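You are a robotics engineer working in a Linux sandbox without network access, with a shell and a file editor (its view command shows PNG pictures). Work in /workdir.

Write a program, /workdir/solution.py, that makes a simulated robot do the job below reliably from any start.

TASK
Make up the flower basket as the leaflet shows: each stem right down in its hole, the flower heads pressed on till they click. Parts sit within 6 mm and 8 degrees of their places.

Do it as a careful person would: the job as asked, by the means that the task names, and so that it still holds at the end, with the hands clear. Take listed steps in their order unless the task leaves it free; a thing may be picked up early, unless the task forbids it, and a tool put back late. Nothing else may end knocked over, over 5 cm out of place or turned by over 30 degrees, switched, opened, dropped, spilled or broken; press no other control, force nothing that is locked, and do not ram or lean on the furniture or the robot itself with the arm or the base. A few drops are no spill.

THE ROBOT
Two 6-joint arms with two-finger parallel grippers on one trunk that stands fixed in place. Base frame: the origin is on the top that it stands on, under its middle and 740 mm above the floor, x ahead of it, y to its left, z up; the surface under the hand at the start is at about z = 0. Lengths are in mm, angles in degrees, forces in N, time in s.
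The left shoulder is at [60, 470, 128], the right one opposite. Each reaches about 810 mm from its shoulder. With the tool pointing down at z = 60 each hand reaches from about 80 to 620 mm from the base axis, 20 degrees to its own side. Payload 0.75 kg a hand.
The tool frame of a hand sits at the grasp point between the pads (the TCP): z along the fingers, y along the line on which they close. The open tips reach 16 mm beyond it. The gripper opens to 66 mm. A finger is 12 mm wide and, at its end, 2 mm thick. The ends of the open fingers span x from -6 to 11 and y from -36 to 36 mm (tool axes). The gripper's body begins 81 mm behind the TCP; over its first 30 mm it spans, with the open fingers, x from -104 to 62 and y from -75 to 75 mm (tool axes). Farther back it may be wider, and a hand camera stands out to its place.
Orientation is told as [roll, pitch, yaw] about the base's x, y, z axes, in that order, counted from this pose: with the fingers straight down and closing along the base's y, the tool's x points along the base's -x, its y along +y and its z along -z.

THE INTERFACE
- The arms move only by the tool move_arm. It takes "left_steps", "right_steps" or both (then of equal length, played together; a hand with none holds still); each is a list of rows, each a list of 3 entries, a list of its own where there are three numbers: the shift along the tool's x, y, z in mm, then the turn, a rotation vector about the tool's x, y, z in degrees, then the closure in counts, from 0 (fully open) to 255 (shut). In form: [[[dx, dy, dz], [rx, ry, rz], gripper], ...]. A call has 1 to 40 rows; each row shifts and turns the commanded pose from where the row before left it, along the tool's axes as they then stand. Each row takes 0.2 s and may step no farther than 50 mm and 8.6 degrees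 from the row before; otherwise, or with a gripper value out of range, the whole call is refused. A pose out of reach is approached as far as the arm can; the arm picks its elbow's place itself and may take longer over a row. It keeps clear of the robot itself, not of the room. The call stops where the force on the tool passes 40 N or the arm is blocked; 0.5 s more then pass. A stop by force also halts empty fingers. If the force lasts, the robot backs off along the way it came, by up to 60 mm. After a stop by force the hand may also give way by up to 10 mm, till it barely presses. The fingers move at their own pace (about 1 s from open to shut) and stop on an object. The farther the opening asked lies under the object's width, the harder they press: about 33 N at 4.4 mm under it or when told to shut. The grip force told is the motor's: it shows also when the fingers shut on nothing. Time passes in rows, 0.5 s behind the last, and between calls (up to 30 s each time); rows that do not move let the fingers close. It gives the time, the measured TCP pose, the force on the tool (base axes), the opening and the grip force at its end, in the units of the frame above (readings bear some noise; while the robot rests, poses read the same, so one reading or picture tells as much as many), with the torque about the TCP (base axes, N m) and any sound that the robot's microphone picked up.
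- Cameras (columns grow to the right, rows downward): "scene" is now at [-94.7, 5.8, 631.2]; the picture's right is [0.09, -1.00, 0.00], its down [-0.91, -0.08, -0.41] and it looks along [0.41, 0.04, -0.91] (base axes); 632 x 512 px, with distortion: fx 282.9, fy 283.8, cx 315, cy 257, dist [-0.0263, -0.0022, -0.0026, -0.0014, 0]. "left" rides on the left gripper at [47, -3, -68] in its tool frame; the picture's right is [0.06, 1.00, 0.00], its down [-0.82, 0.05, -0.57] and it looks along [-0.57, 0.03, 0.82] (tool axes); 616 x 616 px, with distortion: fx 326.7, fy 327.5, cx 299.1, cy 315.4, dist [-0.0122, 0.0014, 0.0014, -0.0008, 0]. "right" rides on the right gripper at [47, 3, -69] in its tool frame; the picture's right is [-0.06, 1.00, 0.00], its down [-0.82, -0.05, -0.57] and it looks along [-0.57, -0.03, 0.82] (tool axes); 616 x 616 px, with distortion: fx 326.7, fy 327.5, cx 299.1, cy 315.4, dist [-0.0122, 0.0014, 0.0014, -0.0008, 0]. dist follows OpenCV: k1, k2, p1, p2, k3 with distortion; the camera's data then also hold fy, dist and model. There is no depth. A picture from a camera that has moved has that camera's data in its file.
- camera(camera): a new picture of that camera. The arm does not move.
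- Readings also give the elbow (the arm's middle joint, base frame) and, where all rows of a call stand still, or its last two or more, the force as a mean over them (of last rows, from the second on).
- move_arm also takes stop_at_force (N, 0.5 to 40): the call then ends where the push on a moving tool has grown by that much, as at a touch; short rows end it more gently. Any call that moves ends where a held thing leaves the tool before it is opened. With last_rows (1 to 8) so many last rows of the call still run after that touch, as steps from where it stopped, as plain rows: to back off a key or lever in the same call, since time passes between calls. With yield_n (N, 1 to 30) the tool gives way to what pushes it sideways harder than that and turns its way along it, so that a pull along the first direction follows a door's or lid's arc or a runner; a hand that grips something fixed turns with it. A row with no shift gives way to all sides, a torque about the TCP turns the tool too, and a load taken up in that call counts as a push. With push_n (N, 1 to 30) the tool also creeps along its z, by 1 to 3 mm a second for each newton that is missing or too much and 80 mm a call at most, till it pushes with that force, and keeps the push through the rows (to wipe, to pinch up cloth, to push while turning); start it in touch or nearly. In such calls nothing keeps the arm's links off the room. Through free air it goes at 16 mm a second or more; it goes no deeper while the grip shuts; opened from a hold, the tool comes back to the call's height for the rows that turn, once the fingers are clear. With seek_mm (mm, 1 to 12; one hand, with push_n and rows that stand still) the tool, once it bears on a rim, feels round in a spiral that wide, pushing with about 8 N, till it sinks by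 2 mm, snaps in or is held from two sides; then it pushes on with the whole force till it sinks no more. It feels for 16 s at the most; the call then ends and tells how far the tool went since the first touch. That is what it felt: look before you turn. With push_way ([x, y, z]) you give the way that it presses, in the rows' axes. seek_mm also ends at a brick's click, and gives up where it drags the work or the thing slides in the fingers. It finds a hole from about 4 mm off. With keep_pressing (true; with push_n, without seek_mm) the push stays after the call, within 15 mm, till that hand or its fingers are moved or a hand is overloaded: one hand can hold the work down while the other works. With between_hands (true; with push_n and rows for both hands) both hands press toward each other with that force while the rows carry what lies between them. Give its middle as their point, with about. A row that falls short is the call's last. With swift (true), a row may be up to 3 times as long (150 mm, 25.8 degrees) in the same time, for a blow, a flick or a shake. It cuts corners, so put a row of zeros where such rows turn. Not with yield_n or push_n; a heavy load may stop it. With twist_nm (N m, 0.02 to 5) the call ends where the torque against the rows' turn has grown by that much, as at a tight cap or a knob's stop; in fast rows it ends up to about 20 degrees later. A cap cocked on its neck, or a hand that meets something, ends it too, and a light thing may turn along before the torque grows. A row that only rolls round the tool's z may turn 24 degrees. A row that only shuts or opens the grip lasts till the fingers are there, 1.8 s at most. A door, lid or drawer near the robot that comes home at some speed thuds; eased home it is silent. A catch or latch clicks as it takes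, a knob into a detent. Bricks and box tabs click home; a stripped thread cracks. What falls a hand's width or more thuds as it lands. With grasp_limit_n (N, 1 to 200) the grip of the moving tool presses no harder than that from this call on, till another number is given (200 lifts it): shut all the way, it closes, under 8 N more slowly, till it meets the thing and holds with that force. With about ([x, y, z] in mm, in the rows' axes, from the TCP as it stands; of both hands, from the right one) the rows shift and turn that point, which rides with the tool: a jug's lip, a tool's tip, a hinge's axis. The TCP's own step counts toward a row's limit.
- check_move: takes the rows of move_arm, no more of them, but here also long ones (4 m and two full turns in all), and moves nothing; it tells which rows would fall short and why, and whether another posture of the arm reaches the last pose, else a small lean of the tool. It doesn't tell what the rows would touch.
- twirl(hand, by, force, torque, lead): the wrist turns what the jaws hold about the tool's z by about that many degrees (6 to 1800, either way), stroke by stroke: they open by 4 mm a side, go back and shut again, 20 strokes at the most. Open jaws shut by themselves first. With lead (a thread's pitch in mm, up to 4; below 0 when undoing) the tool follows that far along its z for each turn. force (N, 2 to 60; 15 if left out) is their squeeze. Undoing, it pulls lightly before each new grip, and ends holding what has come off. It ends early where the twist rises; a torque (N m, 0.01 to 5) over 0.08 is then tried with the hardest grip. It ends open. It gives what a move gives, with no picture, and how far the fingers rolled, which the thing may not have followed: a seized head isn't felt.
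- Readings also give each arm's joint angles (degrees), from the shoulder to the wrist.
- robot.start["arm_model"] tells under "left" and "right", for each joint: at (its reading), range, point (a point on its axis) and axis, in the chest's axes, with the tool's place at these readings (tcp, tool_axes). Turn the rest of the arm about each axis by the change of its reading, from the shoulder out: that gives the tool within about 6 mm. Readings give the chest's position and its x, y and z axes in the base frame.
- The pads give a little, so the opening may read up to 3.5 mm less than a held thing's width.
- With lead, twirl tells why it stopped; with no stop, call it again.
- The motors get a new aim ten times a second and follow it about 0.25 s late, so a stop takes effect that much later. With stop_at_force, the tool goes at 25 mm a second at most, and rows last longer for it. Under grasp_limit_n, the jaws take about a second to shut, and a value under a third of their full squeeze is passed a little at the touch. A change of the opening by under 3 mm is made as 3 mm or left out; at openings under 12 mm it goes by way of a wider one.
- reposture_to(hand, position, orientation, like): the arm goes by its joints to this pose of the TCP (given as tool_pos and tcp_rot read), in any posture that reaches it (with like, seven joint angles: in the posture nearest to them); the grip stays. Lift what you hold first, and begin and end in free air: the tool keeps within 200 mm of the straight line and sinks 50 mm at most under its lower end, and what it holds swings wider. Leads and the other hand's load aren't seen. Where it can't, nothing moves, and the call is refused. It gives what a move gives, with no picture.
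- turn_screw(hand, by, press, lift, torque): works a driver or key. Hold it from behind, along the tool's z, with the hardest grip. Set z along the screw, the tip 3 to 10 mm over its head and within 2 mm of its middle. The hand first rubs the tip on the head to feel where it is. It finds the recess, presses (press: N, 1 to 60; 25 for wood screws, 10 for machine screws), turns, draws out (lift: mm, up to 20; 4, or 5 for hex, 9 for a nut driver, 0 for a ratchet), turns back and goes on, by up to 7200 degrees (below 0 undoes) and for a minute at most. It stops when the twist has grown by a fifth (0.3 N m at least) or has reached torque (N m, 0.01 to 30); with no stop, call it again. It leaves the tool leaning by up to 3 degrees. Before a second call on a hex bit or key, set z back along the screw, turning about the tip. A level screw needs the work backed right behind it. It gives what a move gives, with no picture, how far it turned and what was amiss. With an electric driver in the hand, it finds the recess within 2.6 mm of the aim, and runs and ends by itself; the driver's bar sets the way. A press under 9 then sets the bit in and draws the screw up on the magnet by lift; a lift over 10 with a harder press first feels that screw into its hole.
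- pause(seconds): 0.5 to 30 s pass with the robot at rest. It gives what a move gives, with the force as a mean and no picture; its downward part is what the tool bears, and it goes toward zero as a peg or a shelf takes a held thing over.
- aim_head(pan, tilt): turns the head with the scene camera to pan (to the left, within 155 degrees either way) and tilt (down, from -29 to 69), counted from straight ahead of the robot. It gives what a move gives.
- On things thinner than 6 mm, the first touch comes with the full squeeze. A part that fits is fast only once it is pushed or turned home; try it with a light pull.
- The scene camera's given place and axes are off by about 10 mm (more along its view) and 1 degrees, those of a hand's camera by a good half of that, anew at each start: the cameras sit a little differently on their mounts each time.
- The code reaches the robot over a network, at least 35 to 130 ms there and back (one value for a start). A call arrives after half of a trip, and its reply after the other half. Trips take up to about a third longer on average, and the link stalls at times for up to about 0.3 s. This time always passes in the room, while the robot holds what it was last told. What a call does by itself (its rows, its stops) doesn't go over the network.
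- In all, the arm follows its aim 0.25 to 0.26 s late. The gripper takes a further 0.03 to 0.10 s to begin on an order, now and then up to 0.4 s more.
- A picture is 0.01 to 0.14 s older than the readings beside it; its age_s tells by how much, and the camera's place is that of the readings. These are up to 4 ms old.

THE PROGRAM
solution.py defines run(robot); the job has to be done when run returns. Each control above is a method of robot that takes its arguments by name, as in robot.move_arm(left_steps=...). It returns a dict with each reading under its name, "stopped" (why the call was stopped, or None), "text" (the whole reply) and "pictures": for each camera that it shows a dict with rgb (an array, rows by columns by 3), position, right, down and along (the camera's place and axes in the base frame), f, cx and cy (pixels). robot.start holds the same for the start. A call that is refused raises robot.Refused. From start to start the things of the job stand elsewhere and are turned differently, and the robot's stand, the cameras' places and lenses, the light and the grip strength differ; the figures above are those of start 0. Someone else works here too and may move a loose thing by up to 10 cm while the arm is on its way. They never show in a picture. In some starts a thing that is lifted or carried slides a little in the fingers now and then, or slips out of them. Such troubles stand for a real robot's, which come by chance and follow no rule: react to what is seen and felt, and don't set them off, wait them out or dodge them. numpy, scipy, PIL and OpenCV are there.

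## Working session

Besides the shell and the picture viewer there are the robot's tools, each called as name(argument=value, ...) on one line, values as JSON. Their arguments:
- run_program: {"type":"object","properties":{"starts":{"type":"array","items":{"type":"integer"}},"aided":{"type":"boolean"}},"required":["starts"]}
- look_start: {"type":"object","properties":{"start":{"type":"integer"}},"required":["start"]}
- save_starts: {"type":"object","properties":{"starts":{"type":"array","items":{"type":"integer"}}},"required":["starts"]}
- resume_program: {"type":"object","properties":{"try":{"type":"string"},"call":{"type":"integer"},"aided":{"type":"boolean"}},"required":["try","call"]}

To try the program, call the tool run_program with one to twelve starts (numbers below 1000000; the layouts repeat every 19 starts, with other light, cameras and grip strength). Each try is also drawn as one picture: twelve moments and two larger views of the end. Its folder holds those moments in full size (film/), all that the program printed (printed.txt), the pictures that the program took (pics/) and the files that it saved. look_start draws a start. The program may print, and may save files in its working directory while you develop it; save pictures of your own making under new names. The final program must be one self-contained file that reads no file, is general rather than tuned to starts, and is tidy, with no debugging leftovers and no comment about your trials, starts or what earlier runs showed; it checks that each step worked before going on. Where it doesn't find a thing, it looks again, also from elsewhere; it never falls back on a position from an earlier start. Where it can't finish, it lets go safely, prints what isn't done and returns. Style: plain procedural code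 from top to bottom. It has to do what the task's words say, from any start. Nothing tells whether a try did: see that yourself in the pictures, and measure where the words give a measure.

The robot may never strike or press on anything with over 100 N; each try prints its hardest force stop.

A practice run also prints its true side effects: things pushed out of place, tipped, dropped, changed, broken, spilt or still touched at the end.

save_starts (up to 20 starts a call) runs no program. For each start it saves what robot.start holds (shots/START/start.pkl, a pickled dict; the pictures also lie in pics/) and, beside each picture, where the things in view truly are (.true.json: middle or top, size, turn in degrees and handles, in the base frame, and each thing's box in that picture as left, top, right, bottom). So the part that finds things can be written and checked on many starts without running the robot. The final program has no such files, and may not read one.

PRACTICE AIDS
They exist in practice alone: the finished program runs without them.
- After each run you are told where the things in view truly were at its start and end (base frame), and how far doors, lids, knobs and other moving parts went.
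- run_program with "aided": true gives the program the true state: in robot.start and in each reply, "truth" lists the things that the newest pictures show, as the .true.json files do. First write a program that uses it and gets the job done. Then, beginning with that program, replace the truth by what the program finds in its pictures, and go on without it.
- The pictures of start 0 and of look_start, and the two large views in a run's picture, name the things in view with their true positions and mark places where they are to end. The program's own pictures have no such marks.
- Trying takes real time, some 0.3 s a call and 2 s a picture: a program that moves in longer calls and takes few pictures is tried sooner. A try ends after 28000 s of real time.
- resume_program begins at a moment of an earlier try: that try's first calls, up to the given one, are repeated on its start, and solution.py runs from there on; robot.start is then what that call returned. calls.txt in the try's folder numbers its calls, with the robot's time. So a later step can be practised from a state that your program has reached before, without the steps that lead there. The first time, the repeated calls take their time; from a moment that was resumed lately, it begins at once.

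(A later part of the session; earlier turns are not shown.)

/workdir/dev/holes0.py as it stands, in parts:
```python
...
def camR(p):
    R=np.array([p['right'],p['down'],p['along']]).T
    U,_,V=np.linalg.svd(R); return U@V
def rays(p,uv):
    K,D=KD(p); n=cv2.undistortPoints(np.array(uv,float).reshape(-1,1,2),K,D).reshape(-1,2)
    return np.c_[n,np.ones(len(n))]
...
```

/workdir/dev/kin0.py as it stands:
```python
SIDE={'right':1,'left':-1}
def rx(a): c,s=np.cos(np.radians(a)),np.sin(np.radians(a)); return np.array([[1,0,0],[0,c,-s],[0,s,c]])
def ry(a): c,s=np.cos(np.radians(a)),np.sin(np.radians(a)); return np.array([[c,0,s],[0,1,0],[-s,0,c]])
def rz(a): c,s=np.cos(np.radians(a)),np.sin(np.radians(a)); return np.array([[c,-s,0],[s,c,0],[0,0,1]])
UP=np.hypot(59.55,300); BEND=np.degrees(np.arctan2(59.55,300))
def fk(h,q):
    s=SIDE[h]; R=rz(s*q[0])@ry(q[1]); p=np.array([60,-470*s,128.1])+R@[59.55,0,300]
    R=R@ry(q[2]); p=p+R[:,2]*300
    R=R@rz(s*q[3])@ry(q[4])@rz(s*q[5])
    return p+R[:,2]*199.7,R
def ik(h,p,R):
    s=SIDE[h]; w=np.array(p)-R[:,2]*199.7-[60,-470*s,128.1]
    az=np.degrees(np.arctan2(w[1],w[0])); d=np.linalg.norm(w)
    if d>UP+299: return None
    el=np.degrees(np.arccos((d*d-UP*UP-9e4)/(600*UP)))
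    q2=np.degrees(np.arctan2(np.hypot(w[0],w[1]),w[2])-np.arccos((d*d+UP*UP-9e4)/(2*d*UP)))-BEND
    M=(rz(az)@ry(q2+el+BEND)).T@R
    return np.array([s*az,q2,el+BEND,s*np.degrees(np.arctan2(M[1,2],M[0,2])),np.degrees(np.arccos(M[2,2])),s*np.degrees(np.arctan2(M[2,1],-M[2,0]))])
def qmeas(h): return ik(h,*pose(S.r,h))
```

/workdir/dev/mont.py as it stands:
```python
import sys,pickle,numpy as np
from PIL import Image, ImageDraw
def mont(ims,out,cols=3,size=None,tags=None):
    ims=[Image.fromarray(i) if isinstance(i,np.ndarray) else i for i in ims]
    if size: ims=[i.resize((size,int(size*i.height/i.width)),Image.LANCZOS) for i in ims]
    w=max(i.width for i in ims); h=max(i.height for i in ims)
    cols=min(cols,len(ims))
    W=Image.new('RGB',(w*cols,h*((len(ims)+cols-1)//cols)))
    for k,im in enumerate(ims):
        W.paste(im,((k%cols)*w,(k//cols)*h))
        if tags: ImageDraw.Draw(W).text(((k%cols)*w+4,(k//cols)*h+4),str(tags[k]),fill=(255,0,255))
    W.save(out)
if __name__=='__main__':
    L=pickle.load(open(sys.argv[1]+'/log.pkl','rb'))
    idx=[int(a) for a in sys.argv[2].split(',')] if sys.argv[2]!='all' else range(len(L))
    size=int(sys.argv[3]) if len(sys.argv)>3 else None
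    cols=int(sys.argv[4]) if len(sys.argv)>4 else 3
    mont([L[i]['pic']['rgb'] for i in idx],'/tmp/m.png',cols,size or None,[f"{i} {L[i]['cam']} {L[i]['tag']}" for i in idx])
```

View /tmp/m.png

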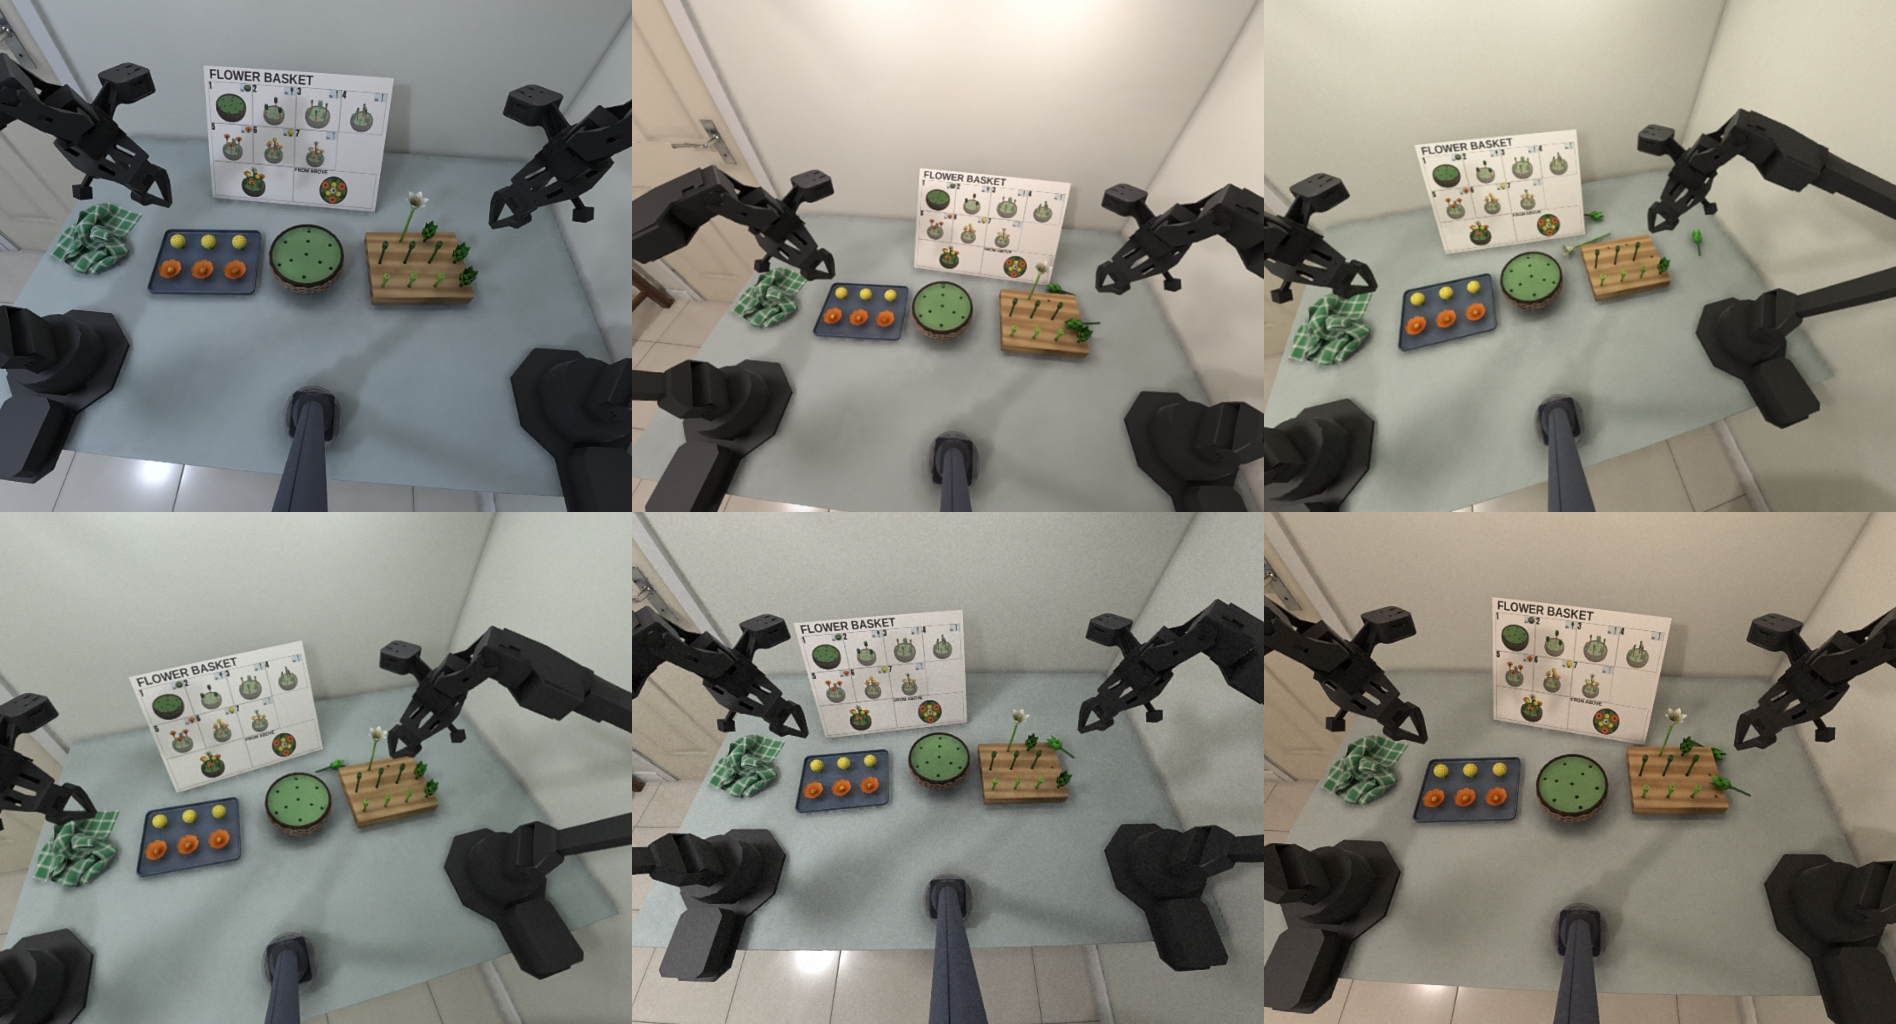

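View /tmp/m2.png

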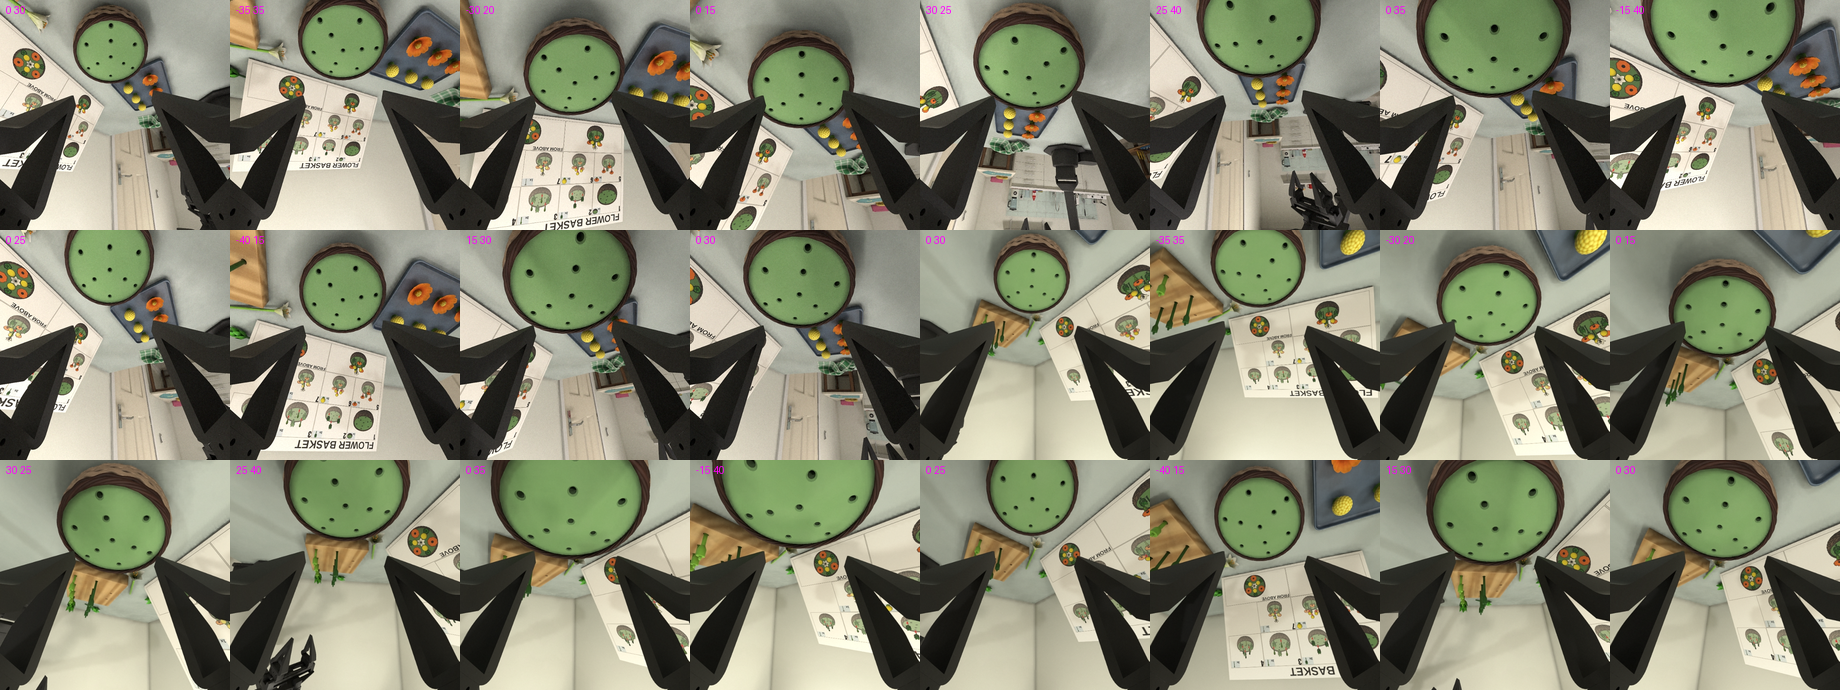

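```bash
cd /workdir; cat > dev/cal2.py <<'EOF'
import sys; sys.path.insert(0,'dev')
from holes0 import *
exec(open('dev/base0.py').read()); exec(open('dev/kin0.py').read())
def pattern(r1=34,r2=54,r3=60):
    a=np.radians([0,0,120,240,60,180,300,0,120,240]); r=np.array([0]+[r1]*3+[r2]*3+[r3]*3)
    return np.c_[r*np.cos(a),r*np.sin(a),0*a]
def holes2(p):
    im=cv2.GaussianBlur(p['rgb'].astype(np.float32),(0,0),0.7)
    r,g,b=im[...,0],im[...,1],im[...,2]
    bg=cv2.medianBlur(p['rgb'],31).astype(np.float32)+1
    foam=(bg[...,1]>1.1*bg[...,0])&(bg[...,1]>1.2*bg[...,2])&(bg[...,1]>60)
    rel=g/bg[...,1]
    lab,n=ndi.label((rel<0.62)&foam); out=[]
    for k,sl in enumerate(ndi.find_objects(lab),1):
        y0,y1,x0,x1=sl[0].start-5,sl[0].stop+5,sl[1].start-5,sl[1].stop+5
        if y0<0 or x0<0 or y1>g.shape[0] or x1>g.shape[1]: continue
        m=lab[y0:y1,x0:x1]==k
        if m.sum()<6 or m.sum()>500: continue
        d=ndi.distance_transform_edt(~m); R=rel[y0:y1,x0:x1]
        if np.percentile(R[(d>3.5)&(d<=5)],8)<0.8: continue
        w=np.clip((0.75-R)/0.3,0,1)*(d<=2); yy,xx=np.mgrid[y0:y1,x0:x1]
        out.append([(w*xx).sum()/w.sum(),(w*yy).sum()/w.sum()])
    return np.array(out).reshape(-1,2)
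def gtorque(h,q):
    s=SIDE[h]; R=rz(s*q[0])@ry(q[1]); sh=np.array([60,-470*s,128.1]); y=R[:,1]; el=sh+R@[59.55,0,300]
    R=R@ry(q[2]); f=R[:,2]; wr=el+f*300; R=R@rz(s*q[3]); y5=R[:,1]; R=R@ry(q[4])@rz(s*q[5])
    J=[(sh,np.array([0,0,s])),(sh,y),(el,y),(el,s*f),(wr,y5),(wr,s*R[:,2])]
    m=[(0.8,sh+(el-sh)*.7,1),(0.5,el+(wr-el)*.55,2),(0.25,el+(wr-el)*.85,3),(0.1,wr+R[:,2]*45,4),(0.55,wr+R@[-10,0,100],5)]
    return np.array([sum(np.cross(c-J[j][0],[0,0,-9.81e-3*mm])@J[j][1] for mm,c,l in m if l>=j) for j in range(6)])
def mount_of(start,h):
    am=start['arm_model'][h]; R=np.array(am['tool_axes']).T; U,_,V=np.linalg.svd(R); R=U@V
    p=start['pictures'][h]
    return R.T@(p['position']-start[h+'_tool_pos']),R.T@camR(p)
def load(run):
    L=pickle.load(open(run+'/log.pkl','rb')); st=L[0]['start']
    B=[t for t in st['truth'] if 'basket' in t['name']][0]; D=[]
    M={h:mount_of(st,h) for h in SIDE}
    for e in L[1:]:
        p=e['pic']; h=e['cam']; uv=holes2(p)
        if len(uv)<5: continue
        n=rays(p,uv); d=n@camR(p).T
        P=p['position']+d*((58-p['position'][2])/d[:,2])[:,None]
        W=pattern()@rz(B['yaw']+90).T; best=None
        for c in P:
            for w in W:
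              for sc in (.85,1,1.15):
                dd=np.linalg.norm((P-c)[:,None]*sc-(W-w)[None],axis=2); sco=np.minimum(dd.min(1),10).sum()
                if best is None or sco<best[0]: best=(sco,dd.argmin(1),dd.min(1)<10)
        tR=camR(p)@M[h][1].T; q=ik(h,p['position']-tR@M[h][0],tR)
        D.append(dict(h=h,q=q,p=p,n=n[best[2]],idx=best[1][best[2]],g=gtorque(h,q),tag=e['tag']))
    return L,B,M,D
if __name__=='__main__':
  for s_ in (2,3,6,9,13,15):
    L,B,M,D=load(f'runs/007_start{s_}')
    print('start',s_,len(D),[len(d['idx']) for d in D], M['right'][0],M['left'][0])
    for mode in ('off+flex+back',):
        def res(x,pr=True):
            out=[]
            W=pattern(*x[4:7])@rz(x[3]).T+x[:3]
            for d in D:
                h=d['h']; a=x[7:31] if h=='right' else x[31:55]; g=d['g']
                tp,tR=fk(h,d['q']+a[:6]+a[12:18]*g+a[18:24]*np.tanh(g/0.03))
                c=tp+tR@(M[h][0]+a[6:9]); R=tR@Rot.from_rotvec(a[9:12],degrees=True).as_matrix()@M[h][1]
                X=(W[d['idx']]-c)@R
                out.append(((X[:,:2]/X[:,2:]-d['n'][:,:2])*d['p']['f']).ravel())
            if not pr: return out
            sig=np.r_[[2]*6,[3]*3,[.5]*3,[.1,.1,.2,1,1,1],[.01,.01,.01,.3,.3,.3]]
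            return np.concatenate(out+[x[7:31]/sig*.5,x[31:55]/sig*.5,(x[:2]-B['centre'][:2])/.6,[(x[3]-B['yaw']-90)/.6]])
        s=least_squares(res,np.r_[B['centre'][:2],58,B['yaw']+90,34,54,60,np.zeros(48)])
        x=s.x; print(x[:2]-B['centre'][:2],x[2],x[3]-B['yaw']-90,x[4:7],x[4:7]/x[6]); 
        for a in (x[7:31],x[31:55]): print('  off',a[:6],'mount',a[6:12],'flex',a[13:17],'back',a[21:])
        print('  rms',np.array([np.sqrt(np.mean(r**2)) for r in res(x,False)]).round(1))
EOF
python3 dev/cal2.py
```

```text
start 2 23 [10, 10, 10, 9, 10, 7, 5, 9, 10, 6, 9, 10, 8, 8, 9, 8, 3, 5, 5, 8, 10, 5, 7] [ 46.71   3.57 -68.61] [ 47.15  -3.14 -68.59]
[ 0.02 -0.37] 54.02262881380452 -0.12901452589724727 [34.92 55.82 61.63] [0.57 0.91 1.  ]
  off [-0.12  0.96 -1.18 -1.08  2.   -0.56] mount [ 3.27 -6.77 -5.11  0.16  0.07  0.12] flex [-0.05  0.1  -0.47 -0.08] back [ 0.02  0.05 -0.  ]
  off [ 0.48 -0.21  0.76 -0.06 -1.43  7.71] mount [-5.21  2.97  7.57  0.01  0.4  -0.54] flex [ 0.04 -0.11 -0.27 -0.09] back [ 0.03 -0.03  0.03]
  rms [0.2 0.2 0.1 0.1 0.2 0.2 0.2 0.1 0.1 0.2 0.1 0.2 0.2 0.3 0.2 0.3 0.2 0.4 0.2 0.2 0.2 0.4 0.3]
start 3 22 [10, 9, 9, 9, 9, 7, 9, 10, 5, 9, 10, 10, 10, 10, 9, 7, 8, 7, 9, 10, 8, 9] [ 47.81   2.73 -68.93] [ 46.76  -2.68 -68.68]
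[ 0.04 -0.85] 56.270566664308184 -0.19889600006682429 [34.88 55.85 61.62] [0.57 0.91 1.  ]
  off [ 0.8   1.23 -0.86 -3.06  0.93 -0.6 ] mount [ 5.29 -7.63 -5.99 -0.14  0.63  0.15] flex [-0.08  0.01 -0.67  0.4 ] back [-0.01  0.02 -0.3 ]
  off [ 0.67 -0.94  0.38 -0.13 -1.1  -0.11] mount [-4.99 -3.   -2.91  0.59  0.02  0.08] flex [ 0.09 -0.06  0.09 -0.21] back [ 0.02 -0.03  0.09]
  rms [0.5 0.5 0.5 0.7 3.5 0.6 0.3 0.4 0.2 0.2 0.2 0.1 0.2 0.1 0.3 0.3 0.3 0.1 0.1 0.2 0.2 0.2]
start 6 23 [10, 10, 10, 9, 8, 7, 5, 9, 10, 6, 8, 10, 10, 10, 10, 9, 8, 7, 7, 9, 10, 7, 9] [ 47.28   1.95 -68.76] [ 47.29  -2.51 -68.83]
[-0.36  0.14] 50.631267227860604 -0.34689502628211244 [35.   55.94 61.83] [0.57 0.9  1.  ]
  off [-0.24  0.56 -0.12  0.98  0.23 -2.81] mount [ 2.92 -1.62 -8.09 -0.39 -0.29 -0.14] flex [-0.06 -0.03  0.49  0.18] back [0.05 0.01 0.06]
  off [-0.59  0.77  0.2   0.5   0.36 -3.06] mount [ 1.89 -2.73 -4.08  0.13 -1.22  0.25] flex [-0.07 -0.03 -0.25  0.31] back [0.09 0.01 0.12]
  rms [0.2 0.2 0.2 0.2 0.2 0.2 0.1 0.1 0.1 0.3 0.3 0.1 0.2 0.5 0.2 0.3 0.3 0.2 0.3 0.1 0.3 0.3 0.2]
start 9 23 [10, 10, 10, 10, 9, 7, 5, 4, 9, 10, 6, 9, 10, 10, 9, 9, 7, 6, 3, 5, 9, 6, 8] [ 46.51   2.65 -68.91] [ 47.67  -2.86 -68.62]
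[0.02 0.06] 55.17328551351313 0.23237428735990306 [34.86 55.75 61.59] [0.57 0.91 1.  ]
  off [-0.16 -0.38  0.65  1.07 -0.13  0.16] mount [ 0.36 -1.73 -9.69 -0.36  0.25  0.05] flex [ 0.02 -0.14 -0.06 -0.1 ] back [-0.05 -0.    0.07]
  off [-0.93 -0.17 -0.14  2.4   0.33  1.96] mount [-3.73 -3.62  5.53  1.08  0.27 -0.03] flex [ 0.01  0.01 -0.3  -0.81] back [-0.03  0.01  0.06]
  rms [0.1 0.2 0.1 0.1 0.2 0.1 0.1 0.3 0.2 0.1 0.3 0.2 0.2 0.2 0.2 0.2 0.1 0.2 0.1 0.3 0.1 0.2 0.2]
start 13 23 [10, 10, 9, 10, 8, 7, 5, 9, 10, 6, 7, 10, 10, 10, 10, 9, 7, 7, 6, 9, 10, 8, 9] [ 46.32   3.23 -68.82] [ 47.37  -2.85 -68.37]
[-0.38 -0.45] 52.86745323379924 0.28646933598065516 [34.89 55.8  61.61] [0.57 0.91 1.  ]
  off [-0.71  0.01  0.03  1.21  1.59 -1.74] mount [ 2.53 -1.81 -4.26 -0.1  -0.17 -0.06] flex [-0.01 -0.05  0.17  0.07] back [-0.01  0.04  0.04]
  off [-1.44 -0.65 -0.05  3.71  0.53  1.9 ] mount [ 3.09 -2.07  0.96  0.4   0.1  -0.08] flex [ 0.05  0.1  -0.03  0.08] back [ 0.03  0.01 -0.04]
  rms [0.2 0.3 0.3 0.3 0.3 0.2 0.5 0.2 0.2 0.3 0.3 0.2 0.2 0.1 0.2 0.3 0.3 0.3 0.2 0.2 0.2 0.4 0.2]
start 15 23 [10, 9, 9, 8, 7, 4, 3, 8, 10, 4, 6, 10, 10, 10, 10, 10, 7, 9, 7, 10, 10, 8, 10] [ 47.19   3.32 -68.83] [ 47.    -3.19 -68.45]
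[-0.94  0.19] 50.571190450630056 0.1912215827681507 [34.97 55.82 61.77] [0.57 0.9  1.  ]
  off [-0.75  0.18  0.84  1.51  0.93 -1.75] mount [-1.67  3.52  8.32 -0.97  0.15 -0.19] flex [-0.02 -0.15  0.84  0.1 ] back [-0.09  0.02  0.24]
  off [-2.25  0.87 -0.43  3.88  2.63 -0.25] mount [-3.27 -2.3  -3.71  0.32 -0.07  0.07] flex [-0.07  0.06 -0.07 -0.42] back [ 0.02  0.07 -0.21]
  rms [0.3 0.2 1.  1.7 0.3 0.1 0.3 0.6 0.3 0.2 0.4 0.1 0.2 0.3 0.6 0.3 0.2 0.5 0.3 0.2 0.3 0.4 0.3]
```

```bash
cd /workdir; python3 -c "
import pickle,sys; sys.path.insert(0,'dev')
from mont import *
ims=[];
for s,h in ((2,'right'),(2,'left'),(15,'right')):
    L=pickle.load(open(f'runs/007_start{s}/log.pkl','rb'))
    A=np.array([e['pic']['rgb'] for e in L if e['cam']==h]).astype(float)
    m=np.percentile(A,70,axis=0); ims.append((255*(m/255)**.6).astype(np.uint8)[200:])
mont(ims,'/tmp/m.png',3)
"
```

```text
(no output)
```

View /tmp/m.png

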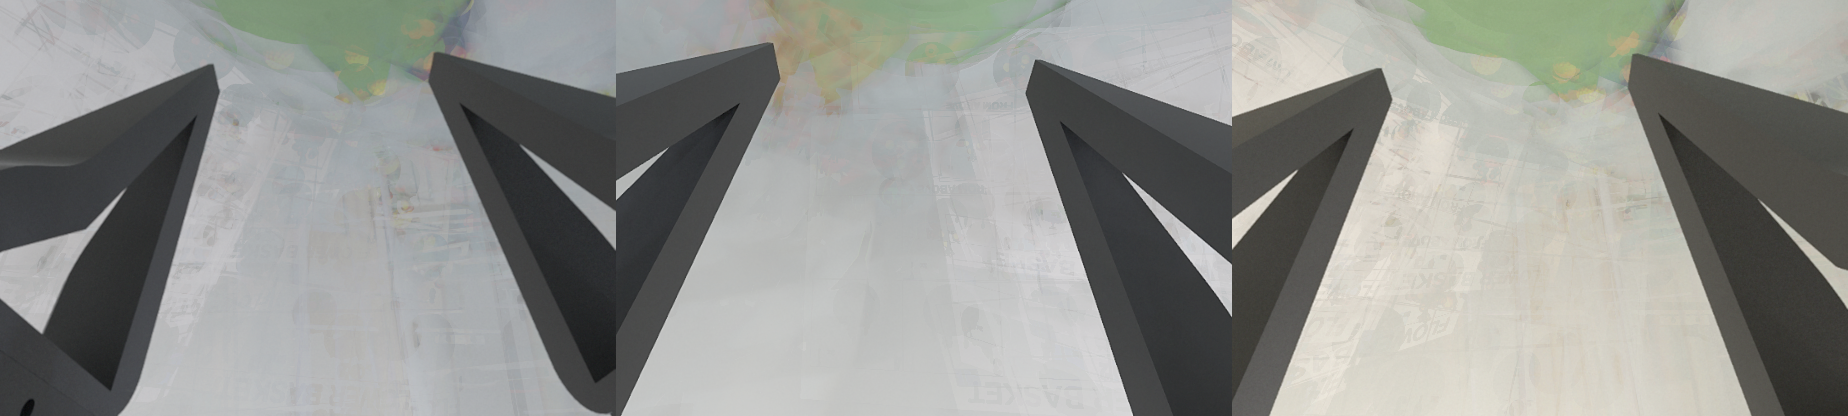

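```bash
cd /workdir; cat > dev/cal3.py <<'EOF'
import sys; sys.path.insert(0,'dev')
from cal2 import *
def edgepts(img,a,b,out,t0,t1,n=12,rng=5):
    t=np.linspace(t0,t1,n); P=a+(b-a)*t[:,None]; d=(b-a)/np.linalg.norm(b-a); nrm=np.array([-d[1],d[0]])*out
    s=np.arange(-rng,rng+.01,.25); Q=P[:,None]+s[None,:,None]*nrm
    v=ndi.map_coordinates(img,[Q[...,1],Q[...,0]],order=1,mode='nearest')
    g=np.clip(np.diff(v,axis=1),0,None)**2; k=(g*(s[1:]-.125)).sum(1)/g.sum(1)
    return P+k[:,None]*nrm
def finger_edges(rgbs):
    A=np.percentile(np.array([r.astype(np.float32).mean(2) for r in rgbs]),70,axis=0)
    lo=np.percentile(A[300:],12); hi=np.percentile(A[300:],80)
    m=A<lo+(hi-lo)*.35; m[:200]=0
    lab,n=ndi.label(ndi.binary_opening(m,iterations=2)); E=[]
    ks=np.argsort(-np.bincount(lab.ravel())[1:])[:2]+1
    ks=sorted(ks,key=lambda k:np.nonzero(lab==k)[1].mean())
    for k,sg in zip(ks,(1,-1)):
        yy,xx=np.nonzero(lab==k); P=np.c_[xx,yy].astype(float)
        a=P[np.argmax(sg*xx*.8-yy)]; b=P[np.argmax(sg*xx+yy*.1)]
        c=P[yy==int(b[1]+200)]; c=c[np.argmax(sg*c[:,0])]
        o=P[xx==int(a[0]-sg*130)]; o=o[np.argmin(o[:,1])]
        E+=[edgepts(A,o,a,-sg,0,.9),edgepts(A,a,b,-sg,.2,.8,5),edgepts(A,b,c,-sg,.05,1)]
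    return E
if __name__=='__main__':
    R=[]
    for s_ in (2,3,6,9,13,15):
        L,B,M,D=load(f'runs/007_start{s_}'); F={}
        for h in SIDE:
            pics=[e['pic'] for e in L if e['cam']==h]
            F[h]=[rays(pics[0],e) for e in finger_edges([p['rgb'] for p in pics])]
        for d in D: d['p']={'f':d['p']['f']}
        R.append((B,M,D,F)); print(s_,[round(float(np.linalg.svd(e)[1][-1])*300,2) for h in SIDE for e in F[h]],L[1]['r']['right_width'],L[-1]['r']['left_width'])
    pickle.dump(R,open('/tmp/cal3.pkl','wb'))
EOF
python3 dev/cal3.py
cat > dev/cal4.py <<'EOF'
import sys; sys.path.insert(0,'dev')
from cal2 import *
from scipy.sparse import lil_matrix
RR=pickle.load(open('/tmp/cal3.pkl','rb'))
G0=np.r_[[22,-45,-25, 6,-35,16, 6,-33,16, -6,-33,16, -20,-33,-35],[22,45,-25, 6,35,16, 6,33,16, -6,33,16, -20,33,-35],56,35,56,62]
sig=np.r_[[2]*6,[5]*3,[.5]*3,[.05,.05,.1,.4,.4,.4],[.03,.03,.03,.15,.15,.15]]
def one(G,x,S):
    B,M,D,F=S; out=[]; fin=[]
    W=pattern(*G[31:34])@rz(x[2]).T+[x[0],x[1],G[30]]
    for h,a in (('right',x[3:27]),('left',x[27:51])):
        c0=M[h][0]+a[6:9]; Rm=Rot.from_rotvec(a[9:12],degrees=True).as_matrix()@M[h][1]
        for d in D:
            if d['h']!=h: continue
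            g=d['g']; tp,tR=fk(h,d['q']+a[:6]+a[12:18]*g+a[18:24]*np.tanh(g/0.03))
            X=(W[d['idx']]-tp-tR@c0)@(tR@Rm); r=((X[:,:2]/X[:,2:]-d['n'][:,:2])*d['p']['f']).ravel()
            out.append(r/np.sqrt(1+r*r)/.25)
        P=(G[:30].reshape(2,5,3)-c0)@Rm
        for k,e in enumerate(F[h]):
            i,j=[(0,1),(2,3),(3,4)][k%3]; n=np.cross(P[k//3,i],P[k//3,j]); r=e@n/np.linalg.norm(n[:2])*327
            fin.append(r/np.sqrt(1+r*r)/.4)
    return np.concatenate(out),np.concatenate(fin),np.r_[x[3:27]/sig,x[27:]/sig,(x[:2]-B['centre'][:2])/.3,(x[2]-B['yaw']-90)/.3]
def full(G,x,S): return np.concatenate(one(G,x,S))
G=G0.astype(float); X=[np.r_[S[0]['centre'][:2],S[0]['yaw']+90,np.zeros(48)] for S in RR]
gs=np.r_[[8,8,.01, 3,3,.3, 3,3,.3, 3,3,.3, 8,8,.01]*2,5,1,1,1]
for it in range(9):
    n=34+51*len(X); H=np.zeros((n,n)); b=np.zeros(n); tot=0
    for i,(x,S) in enumerate(zip(X,RR)):
        v=np.r_[G,x]; r=full(G,x,S); J=np.array([(full(*np.split(v+np.eye(85)[k]*1e-4,[34]),S)-r)/1e-4 for k in range(85)]).T
        ix=np.r_[:34,34+51*i:85+51*i]; H[np.ix_(ix,ix)]+=J.T@J; b[ix]+=J.T@r; tot+=r@r
    H[:34,:34]+=np.diag(1/gs**2); b[:34]+=(G-G0)/gs**2
    d=-np.linalg.solve(H,b)*(0.15 if it<3 else .7 if it<6 else 1); G=G+d[:34]; X=[x+d[34+51*i:85+51*i] for i,x in enumerate(X)]
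    if it==0:
        pass
    print(it,tot)
print(G[:30].reshape(10,3),G[30:],np.sqrt(np.diag(np.linalg.inv(H)))[:34])
for x,S in zip(X,RR):
    o=one(G,x,S); print([float(np.sqrt(np.mean(v**2)).round(2)) for v in o],x[:2]-S[0]['centre'][:2])
    for a in (x[3:27],x[27:]): print('  off',a[:6],'mount',a[6:12],'flex',a[13:17],'back',a[18:])
EOF
sed -i 's|out.append(r/np.sqrt(1+r\*r)/.25)|out.append(rob(r)/.25)|; s|fin.append(r/np.sqrt(1+r\*r)/.4)|fin.append(rob(r)/.4)|; s|^def one|ROB=[50]\ndef rob(r): return np.sign(r)*ROB[0]*np.sqrt(np.log1p((r/ROB[0])**2))\ndef one|; s|^for it in range(9):|for it in range(10):\n    ROB[0]=[200,200,50,10,3,1,1,1,1,1][it]|; s|\*(0.15 if it<3 else .7 if it<6 else 1)||' dev/cal4.py; time python3 dev/cal4.py
```

```text
2 [0.16, 0.06, 0.21, 0.24, 0.11, 0.16, 0.37, 0.16, 0.34, 0.4, 0.21, 0.37] 66.1 66.1
3 [0.26, 0.13, 0.33, 0.19, 0.13, 0.23, 0.15, 0.1, 0.25, 0.31, 0.16, 0.18] 66.0 66.0
6 [0.26, 0.18, 0.57, 0.67, 0.22, 0.34, 0.19, 0.14, 0.22, 0.24, 0.05, 0.21] 66.0 66.0
9 [0.26, 0.17, 0.36, 0.43, 0.22, 0.28, 0.23, 0.11, 0.34, 0.24, 0.15, 0.19] 66.0 66.0
13 [0.2, 0.15, 0.2, 0.37, 0.17, 0.27, 0.25, 0.23, 0.19, 0.24, 0.08, 0.31] 66.0 66.0
15 [0.26, 0.13, 0.27, 0.12, 0.23, 0.17, 0.26, 0.11, 0.24, 0.28, 0.26, 0.17] 66.0 66.0
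0 9011400.065305691
1 172081.77698616404
2 2532237.9008756564
3 804371.4383762579
4 195893.07985034754
5 50801.46208155452
6 34747.48445524245
7 32539.950439274224
8 35839.93622240412
9 40795.51880428756
[[ 22.49 -34.79 -25.  ]
 [  4.04 -34.61  16.  ]
 [  6.33 -32.69  15.87]
 [  1.67 -32.6   15.75]
 [ 40.64  -6.16 -35.  ]
 [ 43.66  51.18 -25.  ]
 [ 47.94  47.62  16.18]
 [  5.65  30.87  15.77]
 [ 16.    23.41  16.34]
 [-15.15  34.66 -35.  ]] [52.51 34.94 55.86 61.7 ] [2.35 7.45 0.01 0.89 2.78 0.3  2.99 0.28 0.3  0.33 0.15 0.3  3.58 1.81 0.01 2.77 7.41 0.01 1.63 2.87 0.3  2.4  1.78 0.29 0.79 0.37 0.3  0.54 0.27 0.01 0.28 0.02 0.02 0.03]
[1.11, 5.79, 1.48] [ 0.41 -0.98]
  off [-0.14  1.01 -1.37 -1.14  2.05 -3.  ] mount [ 3.85 -5.41 -4.86  0.02  0.02  2.51] flex [-0.05  0.16 -0.29 -0.12] back [ 0.    0.   -0.    0.01  0.01  0.02]
  off [ 0.48  0.09  0.23 -0.06 -1.46 10.89] mount [-4.9   5.3   7.87  0.02  0.25  2.6 ] flex [ 0.02  0.01 -0.17 -0.02] back [ 0.    0.    0.    0.04 -0.   -0.01]
[1.54, 5.86, 1.56] [ 0.69 -1.42]
  off [ 0.73  1.71 -1.06 -3.15  1.13 -3.14] mount [ 6.09 -5.93 -6.08 -0.4   0.41  2.5 ] flex [-0.1   0.03 -1.15  0.12] back [ 0.    0.   -0.    0.11  0.01 -0.02]
  off [ 0.59 -0.02 -0.79 -0.09 -0.93  2.86] mount [-3.08 -1.44 -2.69  0.51 -0.33  3.05] flex [ 0.05  0.16  0.43 -0.34] back [ 0.   -0.   -0.   -0.02 -0.01  0.04]
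[1.68, 5.92, 1.96] [-1.62  0.75]
  off [-0.26  0.01  0.74  1.13  0.14  2.19] mount [ 1.21 -4.4  -8.04 -0.15  0.16 -5.04] flex [-0.02 -0.23  0.35  0.34] back [ 0.    0.    0.    0.07 -0.    0.05]
  off [-0.52  0.56  0.15  0.5   0.57 -0.51] mount [ 2.62 -0.62 -5.07  0.17 -1.22  2.87] flex [-0.05 -0.02 -0.25 -0.03] back [0.   0.   0.   0.04 0.01 0.1 ]
[1.35, 6.08, 1.38] [0.57 0.26]
  off [-0.28 -0.15  0.77  1.14 -0.27  2.51] mount [ 0.32 -2.76 -8.91 -0.19  0.29 -2.14] flex [ 0.01 -0.17  0.01  0.22] back [ 0.   -0.    0.    0.   -0.    0.13]
  off [-0.74 -0.2   0.    2.17  0.16 -1.51] mount [-4.49 -3.77  6.3   1.43  0.34 -3.44] flex [ 0.02  0.02 -0.27 -0.57] back [ 0.   -0.    0.    0.01  0.    0.03]
[6.61, 6.14, 2.8] [-0.68 -0.43]
  off [-0.65 -0.19 -0.02  1.18  1.52 -4.23] mount [ 2.63 -0.02 -3.82 -0.16 -0.15  2.5 ] flex [-0.    0.01  0.24  0.13] back [ 0.   -0.   -0.   -0.01  0.01  0.03]
  off [-8.51  2.86 -2.29 10.04  3.49 -7.79] mount [ 29.8  -21.52 -15.27   0.71  -3.5   -0.13] flex [ 0.14 -0.5  -1.98 -3.36] back [ 0.    0.   -0.   -1.08  0.02 -0.03]
[1.9, 5.76, 2.63] [-3.03  0.6 ]
  off [-0.61  0.14  1.09  1.6   1.06  5.33] mount [-1.99 -0.87  5.02 -0.74  0.46 -6.88] flex [ 0.02 -0.25  0.04 -0.26] back [ 0.    0.    0.   -0.02  0.    0.07]
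  off [-2.07  0.21 -0.1   3.89  2.64  2.16] mount [-3.08 -0.56 -4.03  0.3   0.02  2.51] flex [-0.02  0.05 -0.02 -0.43] back [ 0.    0.   -0.    0.    0.02 -0.17]
real	0m10.724s
user	0m16.839s
sys	0m0.075s
```

```bash
cd /workdir; cat > dev/cal5.py <<'EOF'
import sys; sys.path.insert(0,'dev')
from cal2 import *
RR=pickle.load(open('/tmp/cal3.pkl','rb'))
for B,M,D,F in RR:
    for h in SIDE:
        N=[np.linalg.svd(e)[2][-1] for e in F[h]]; c,R=M[h]
        C=[np.cross(N[i],N[j]) for i,j in ((0,1),(1,2),(3,4),(4,5))]; C=[R@(v/v[2]) for v in C]
        # depth from width
        t=[ (16-c[2])/v[2] for v in C]; P=np.array([c+v*k for v,k in zip(C,t)])
        tipdir=R@np.cross(N[1],N[4]); indir=R@np.cross(N[2],N[5])
        print(h[0],P[:,:2].ravel(),'w %.1f %.1f'%(P[2,1]-P[0,1],P[3,1]-P[1,1]),tipdir/tipdir[0],indir/indir[2])
EOF
python3 dev/cal5.py
```

```text
r [  7.37 -23.44  -2.49 -23.51   7.29  38.77  -2.43  38.57] w 62.2 62.1 [ 1.    0.01 -0.02] [0.16 0.01 1.  ]
l [ 10.36 -40.02  -1.29 -40.07   9.79  33.    -1.76  32.95] w 73.0 73.0 [1. 0. 0.] [ 0.18 -0.    1.  ]
r [  4.9  -24.53  -5.18 -24.54   5.05  37.74  -4.91  37.7 ] w 62.3 62.2 [ 1.  0. -0.] [0.14 0.01 1.  ]
l [ 14.05 -28.26   3.96 -28.2   13.55  36.13   3.43  36.17] w 64.4 64.4 [ 1.   -0.01 -0.  ] [0.18 0.02 1.  ]
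r [ 10.68 -29.31   1.25 -29.26  11.14  30.     1.91  29.76] w 59.3 59.0 [ 1.    0.01 -0.04] [ 0.16 -0.01  1.  ]
l [ 10.64 -28.18   0.95 -27.91  10.66  33.94   0.92  33.93] w 62.1 61.8 [ 1.   -0.02 -0.04] [0.18 0.01 1.  ]
r [ 11.19 -28.51   1.98 -28.42  11.92  30.65   2.63  30.53] w 59.2 59.0 [ 1.    0.   -0.03] [ 0.16 -0.01  1.  ]
l [  9.07 -30.71  -2.72 -30.71   8.01  42.59  -3.66  42.64] w 73.3 73.3 [ 1. -0.  0.] [0.18 0.03 1.  ]
r [  7.56 -29.43  -2.32 -29.41   7.53  33.36  -2.27  33.13] w 62.8 62.5 [ 1.    0.01 -0.03] [ 0.16 -0.    1.  ]
l [  5.28 -30.45  -5.18 -30.23   4.71  36.31  -5.92  36.29] w 66.8 66.5 [ 1.   -0.01 -0.03] [0.16 0.02 1.  ]
r [  7.6  -42.37  -3.74 -42.51   7.81  29.26  -3.55  29.07] w 71.6 71.6 [ 1.    0.01 -0.  ] [ 0.17 -0.03  1.  ]
l [ 13.7  -28.85   3.65 -28.79  13.93  34.26   4.01  34.38] w 63.1 63.2 [ 1.   -0.01  0.01] [0.18 0.01 1.  ]
```

```bash
cd /workdir; python3 - <<'EOF'
s=open('dev/cal4.py').read()
s=s.replace("G0=np.r_[[22,-45,-25, 6,-35,16, 6,-33,16, -6,-33,16, -20,-33,-35],[22,45,-25, 6,35,16, 6,33,16, -6,33,16, -20,33,-35],56,35,56,62]",
"G0=np.r_[[12.5,-47,-25, 5.5,-35,16, 5.5,-33,16, -5.5,-33,16, -14,-33,-35],[12.5,47,-25, 5.5,35,16, 5.5,33,16, -5.5,33,16, -14,33,-35],54,35,56,62]")
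s=s.replace("[200,200,50,10,3,1,1,1,1,1]","[200,200,50,10,3,2,2,2,2,2]")
s=s.replace("gs=np.r_[[8,8,.01, 3,3,.3, 3,3,.3, 3,3,.3, 8,8,.01]*2,5,1,1,1]","gs=np.r_[[3,3,.01, 1,1,.01, .01,.3,.01, 1,.3,.01, 3,.5,.01]*2,5,1,1,1]")
s=s.replace("    d=-np.linalg.solve(H,b)","    if it<3:\n        H[:34,:34]+=np.eye(34)*1e6\n    d=-np.linalg.solve(H,b)")
s=s.replace("def rob(r): return np.sign(r)*ROB[0]*np.sqrt(np.log1p((r/ROB[0])**2))","def rob(r): return r/(1+(r/ROB[0])**2)**.25")
open('dev/cal4.py','w').write(s)
EOF
python3 dev/cal4.py
```

```text
0 9591815.779806681
1 80273.44816154097
2 33820.205954909805
3 31351.90319925804
4 5421.700211746806
5 3604.8899090065734
6 3601.1771059813846
7 3601.2181842985137
8 3601.220869420488
9 3601.2211239771314
[[ 16.8  -50.72 -25.  ]
 [  8.5  -33.33  16.  ]
 [  5.5  -33.02  16.  ]
 [ -1.88 -32.96  16.  ]
 [-18.22 -37.03 -35.  ]
 [ 16.72  51.14 -25.  ]
 [  8.04  35.02  16.  ]
 [  5.5   32.94  16.  ]
 [ -1.79  32.9   16.  ]
 [-17.3   36.4  -35.  ]] [53.15 34.92 55.83 61.68] [0.25 0.65 0.01 0.19 0.54 0.01 0.01 0.05 0.01 0.13 0.06 0.01 0.36 0.17 0.01 0.25 0.73 0.01 0.19 0.56 0.01 0.01 0.06 0.01 0.13 0.06 0.01 0.34 0.18 0.01 0.23 0.01 0.02 0.02]
[0.86, 0.75, 0.98] [ 0.4  -1.11]
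  off [-0.13  0.93 -1.29 -1.15  2.05 -0.3 ] mount [ 3.58 -7.81 -4.99  0.03  0.01 -0.18] flex [-0.05  0.15 -0.3  -0.14] back [ 0.    0.   -0.   -0.    0.01  0.03]
  off [ 0.5  -0.01  0.62 -0.07 -1.53  7.93] mount [-5.49  3.14  7.81  0.    0.38 -0.4 ] flex [ 0.02 -0.09 -0.33  0.04] back [ 0.   -0.    0.    0.06 -0.    0.01]
[1.52, 0.37, 0.93] [ 0.31 -1.41]
  off [ 0.66  1.4  -0.65 -2.99  1.06 -0.5 ] mount [ 5.44 -7.1  -5.4  -0.11  0.47 -0.09] flex [-0.09 -0.02 -0.43  0.23] back [ 0.    0.   -0.    0.08  0.01 -0.09]
  off [ 0.67 -0.41 -0.3  -0.12 -1.12 -0.3 ] mount [-4.13 -3.19 -2.03  0.57 -0.22 -0.09] flex [ 0.06  0.1   0.36 -0.13] back [ 0.   -0.   -0.    0.01 -0.01  0.04]
[0.92, 0.54, 1.03] [-1.45  0.76]
  off [-0.17  0.43  0.09  1.05  0.29 -3.02] mount [ 2.   -0.57 -9.48 -0.25 -0.1   0.16] flex [-0.05 -0.11  0.01 -0.04] back [0.   0.   0.   0.07 0.   0.07]
  off [-0.54  0.4   0.32  0.52  0.49 -3.25] mount [ 2.12 -3.1  -4.49  0.1  -1.21  0.07] flex [-0.05 -0.05 -0.24  0.12] back [0.   0.   0.   0.05 0.01 0.14]
[0.77, 0.53, 0.66] [0.01 0.2 ]
  off [-0.17 -0.06  0.39  1.09 -0.1  -0.21] mount [ 0.83 -1.19 -9.8  -0.32  0.15  0.41] flex [ 0.01 -0.09  0.03 -0.15] back [ 0.   -0.    0.   -0.05 -0.    0.13]
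  off [-0.91 -0.87  0.67  2.36 -0.09  1.78] mount [-4.18 -3.62  7.78  1.08  0.33 -0.27] flex [ 0.06 -0.05  0.12 -0.06] back [ 0.   -0.    0.    0.02 -0.    0.01]
[0.96, 0.5, 0.99] [-1.05 -1.48]
  off [-0.68 -0.28  0.07  1.18  1.7  -1.55] mount [ 3.34 -2.3  -4.08 -0.15 -0.26 -0.27] flex [ 0.   -0.01  0.37 -0.1 ] back [ 0.   -0.    0.   -0.05  0.01  0.11]
  off [-1.36 -0.5   0.04  3.75  0.55  1.71] mount [ 2.97 -2.72  0.71  0.33  0.13 -0.34] flex [ 0.04  0.04 -0.15  0.08] back [ 0.   -0.    0.    0.03  0.   -0.02]
[1.63, 0.35, 1.57] [-2.87  0.94]
  off [-0.59  0.08  1.02  1.59  1.03 -1.25] mount [-2.47  4.18  6.29 -0.8   0.31 -0.43] flex [-0.   -0.22  0.18 -0.17] back [ 0.    0.    0.   -0.02  0.    0.09]
  off [-2.11 -0.01  0.21  3.9   2.58  0.13] mount [-3.86 -2.27 -3.93  0.27  0.11  0.44] flex [-0.01 -0.   -0.06 -0.35] back [ 0.   -0.    0.    0.02  0.02 -0.17]
```

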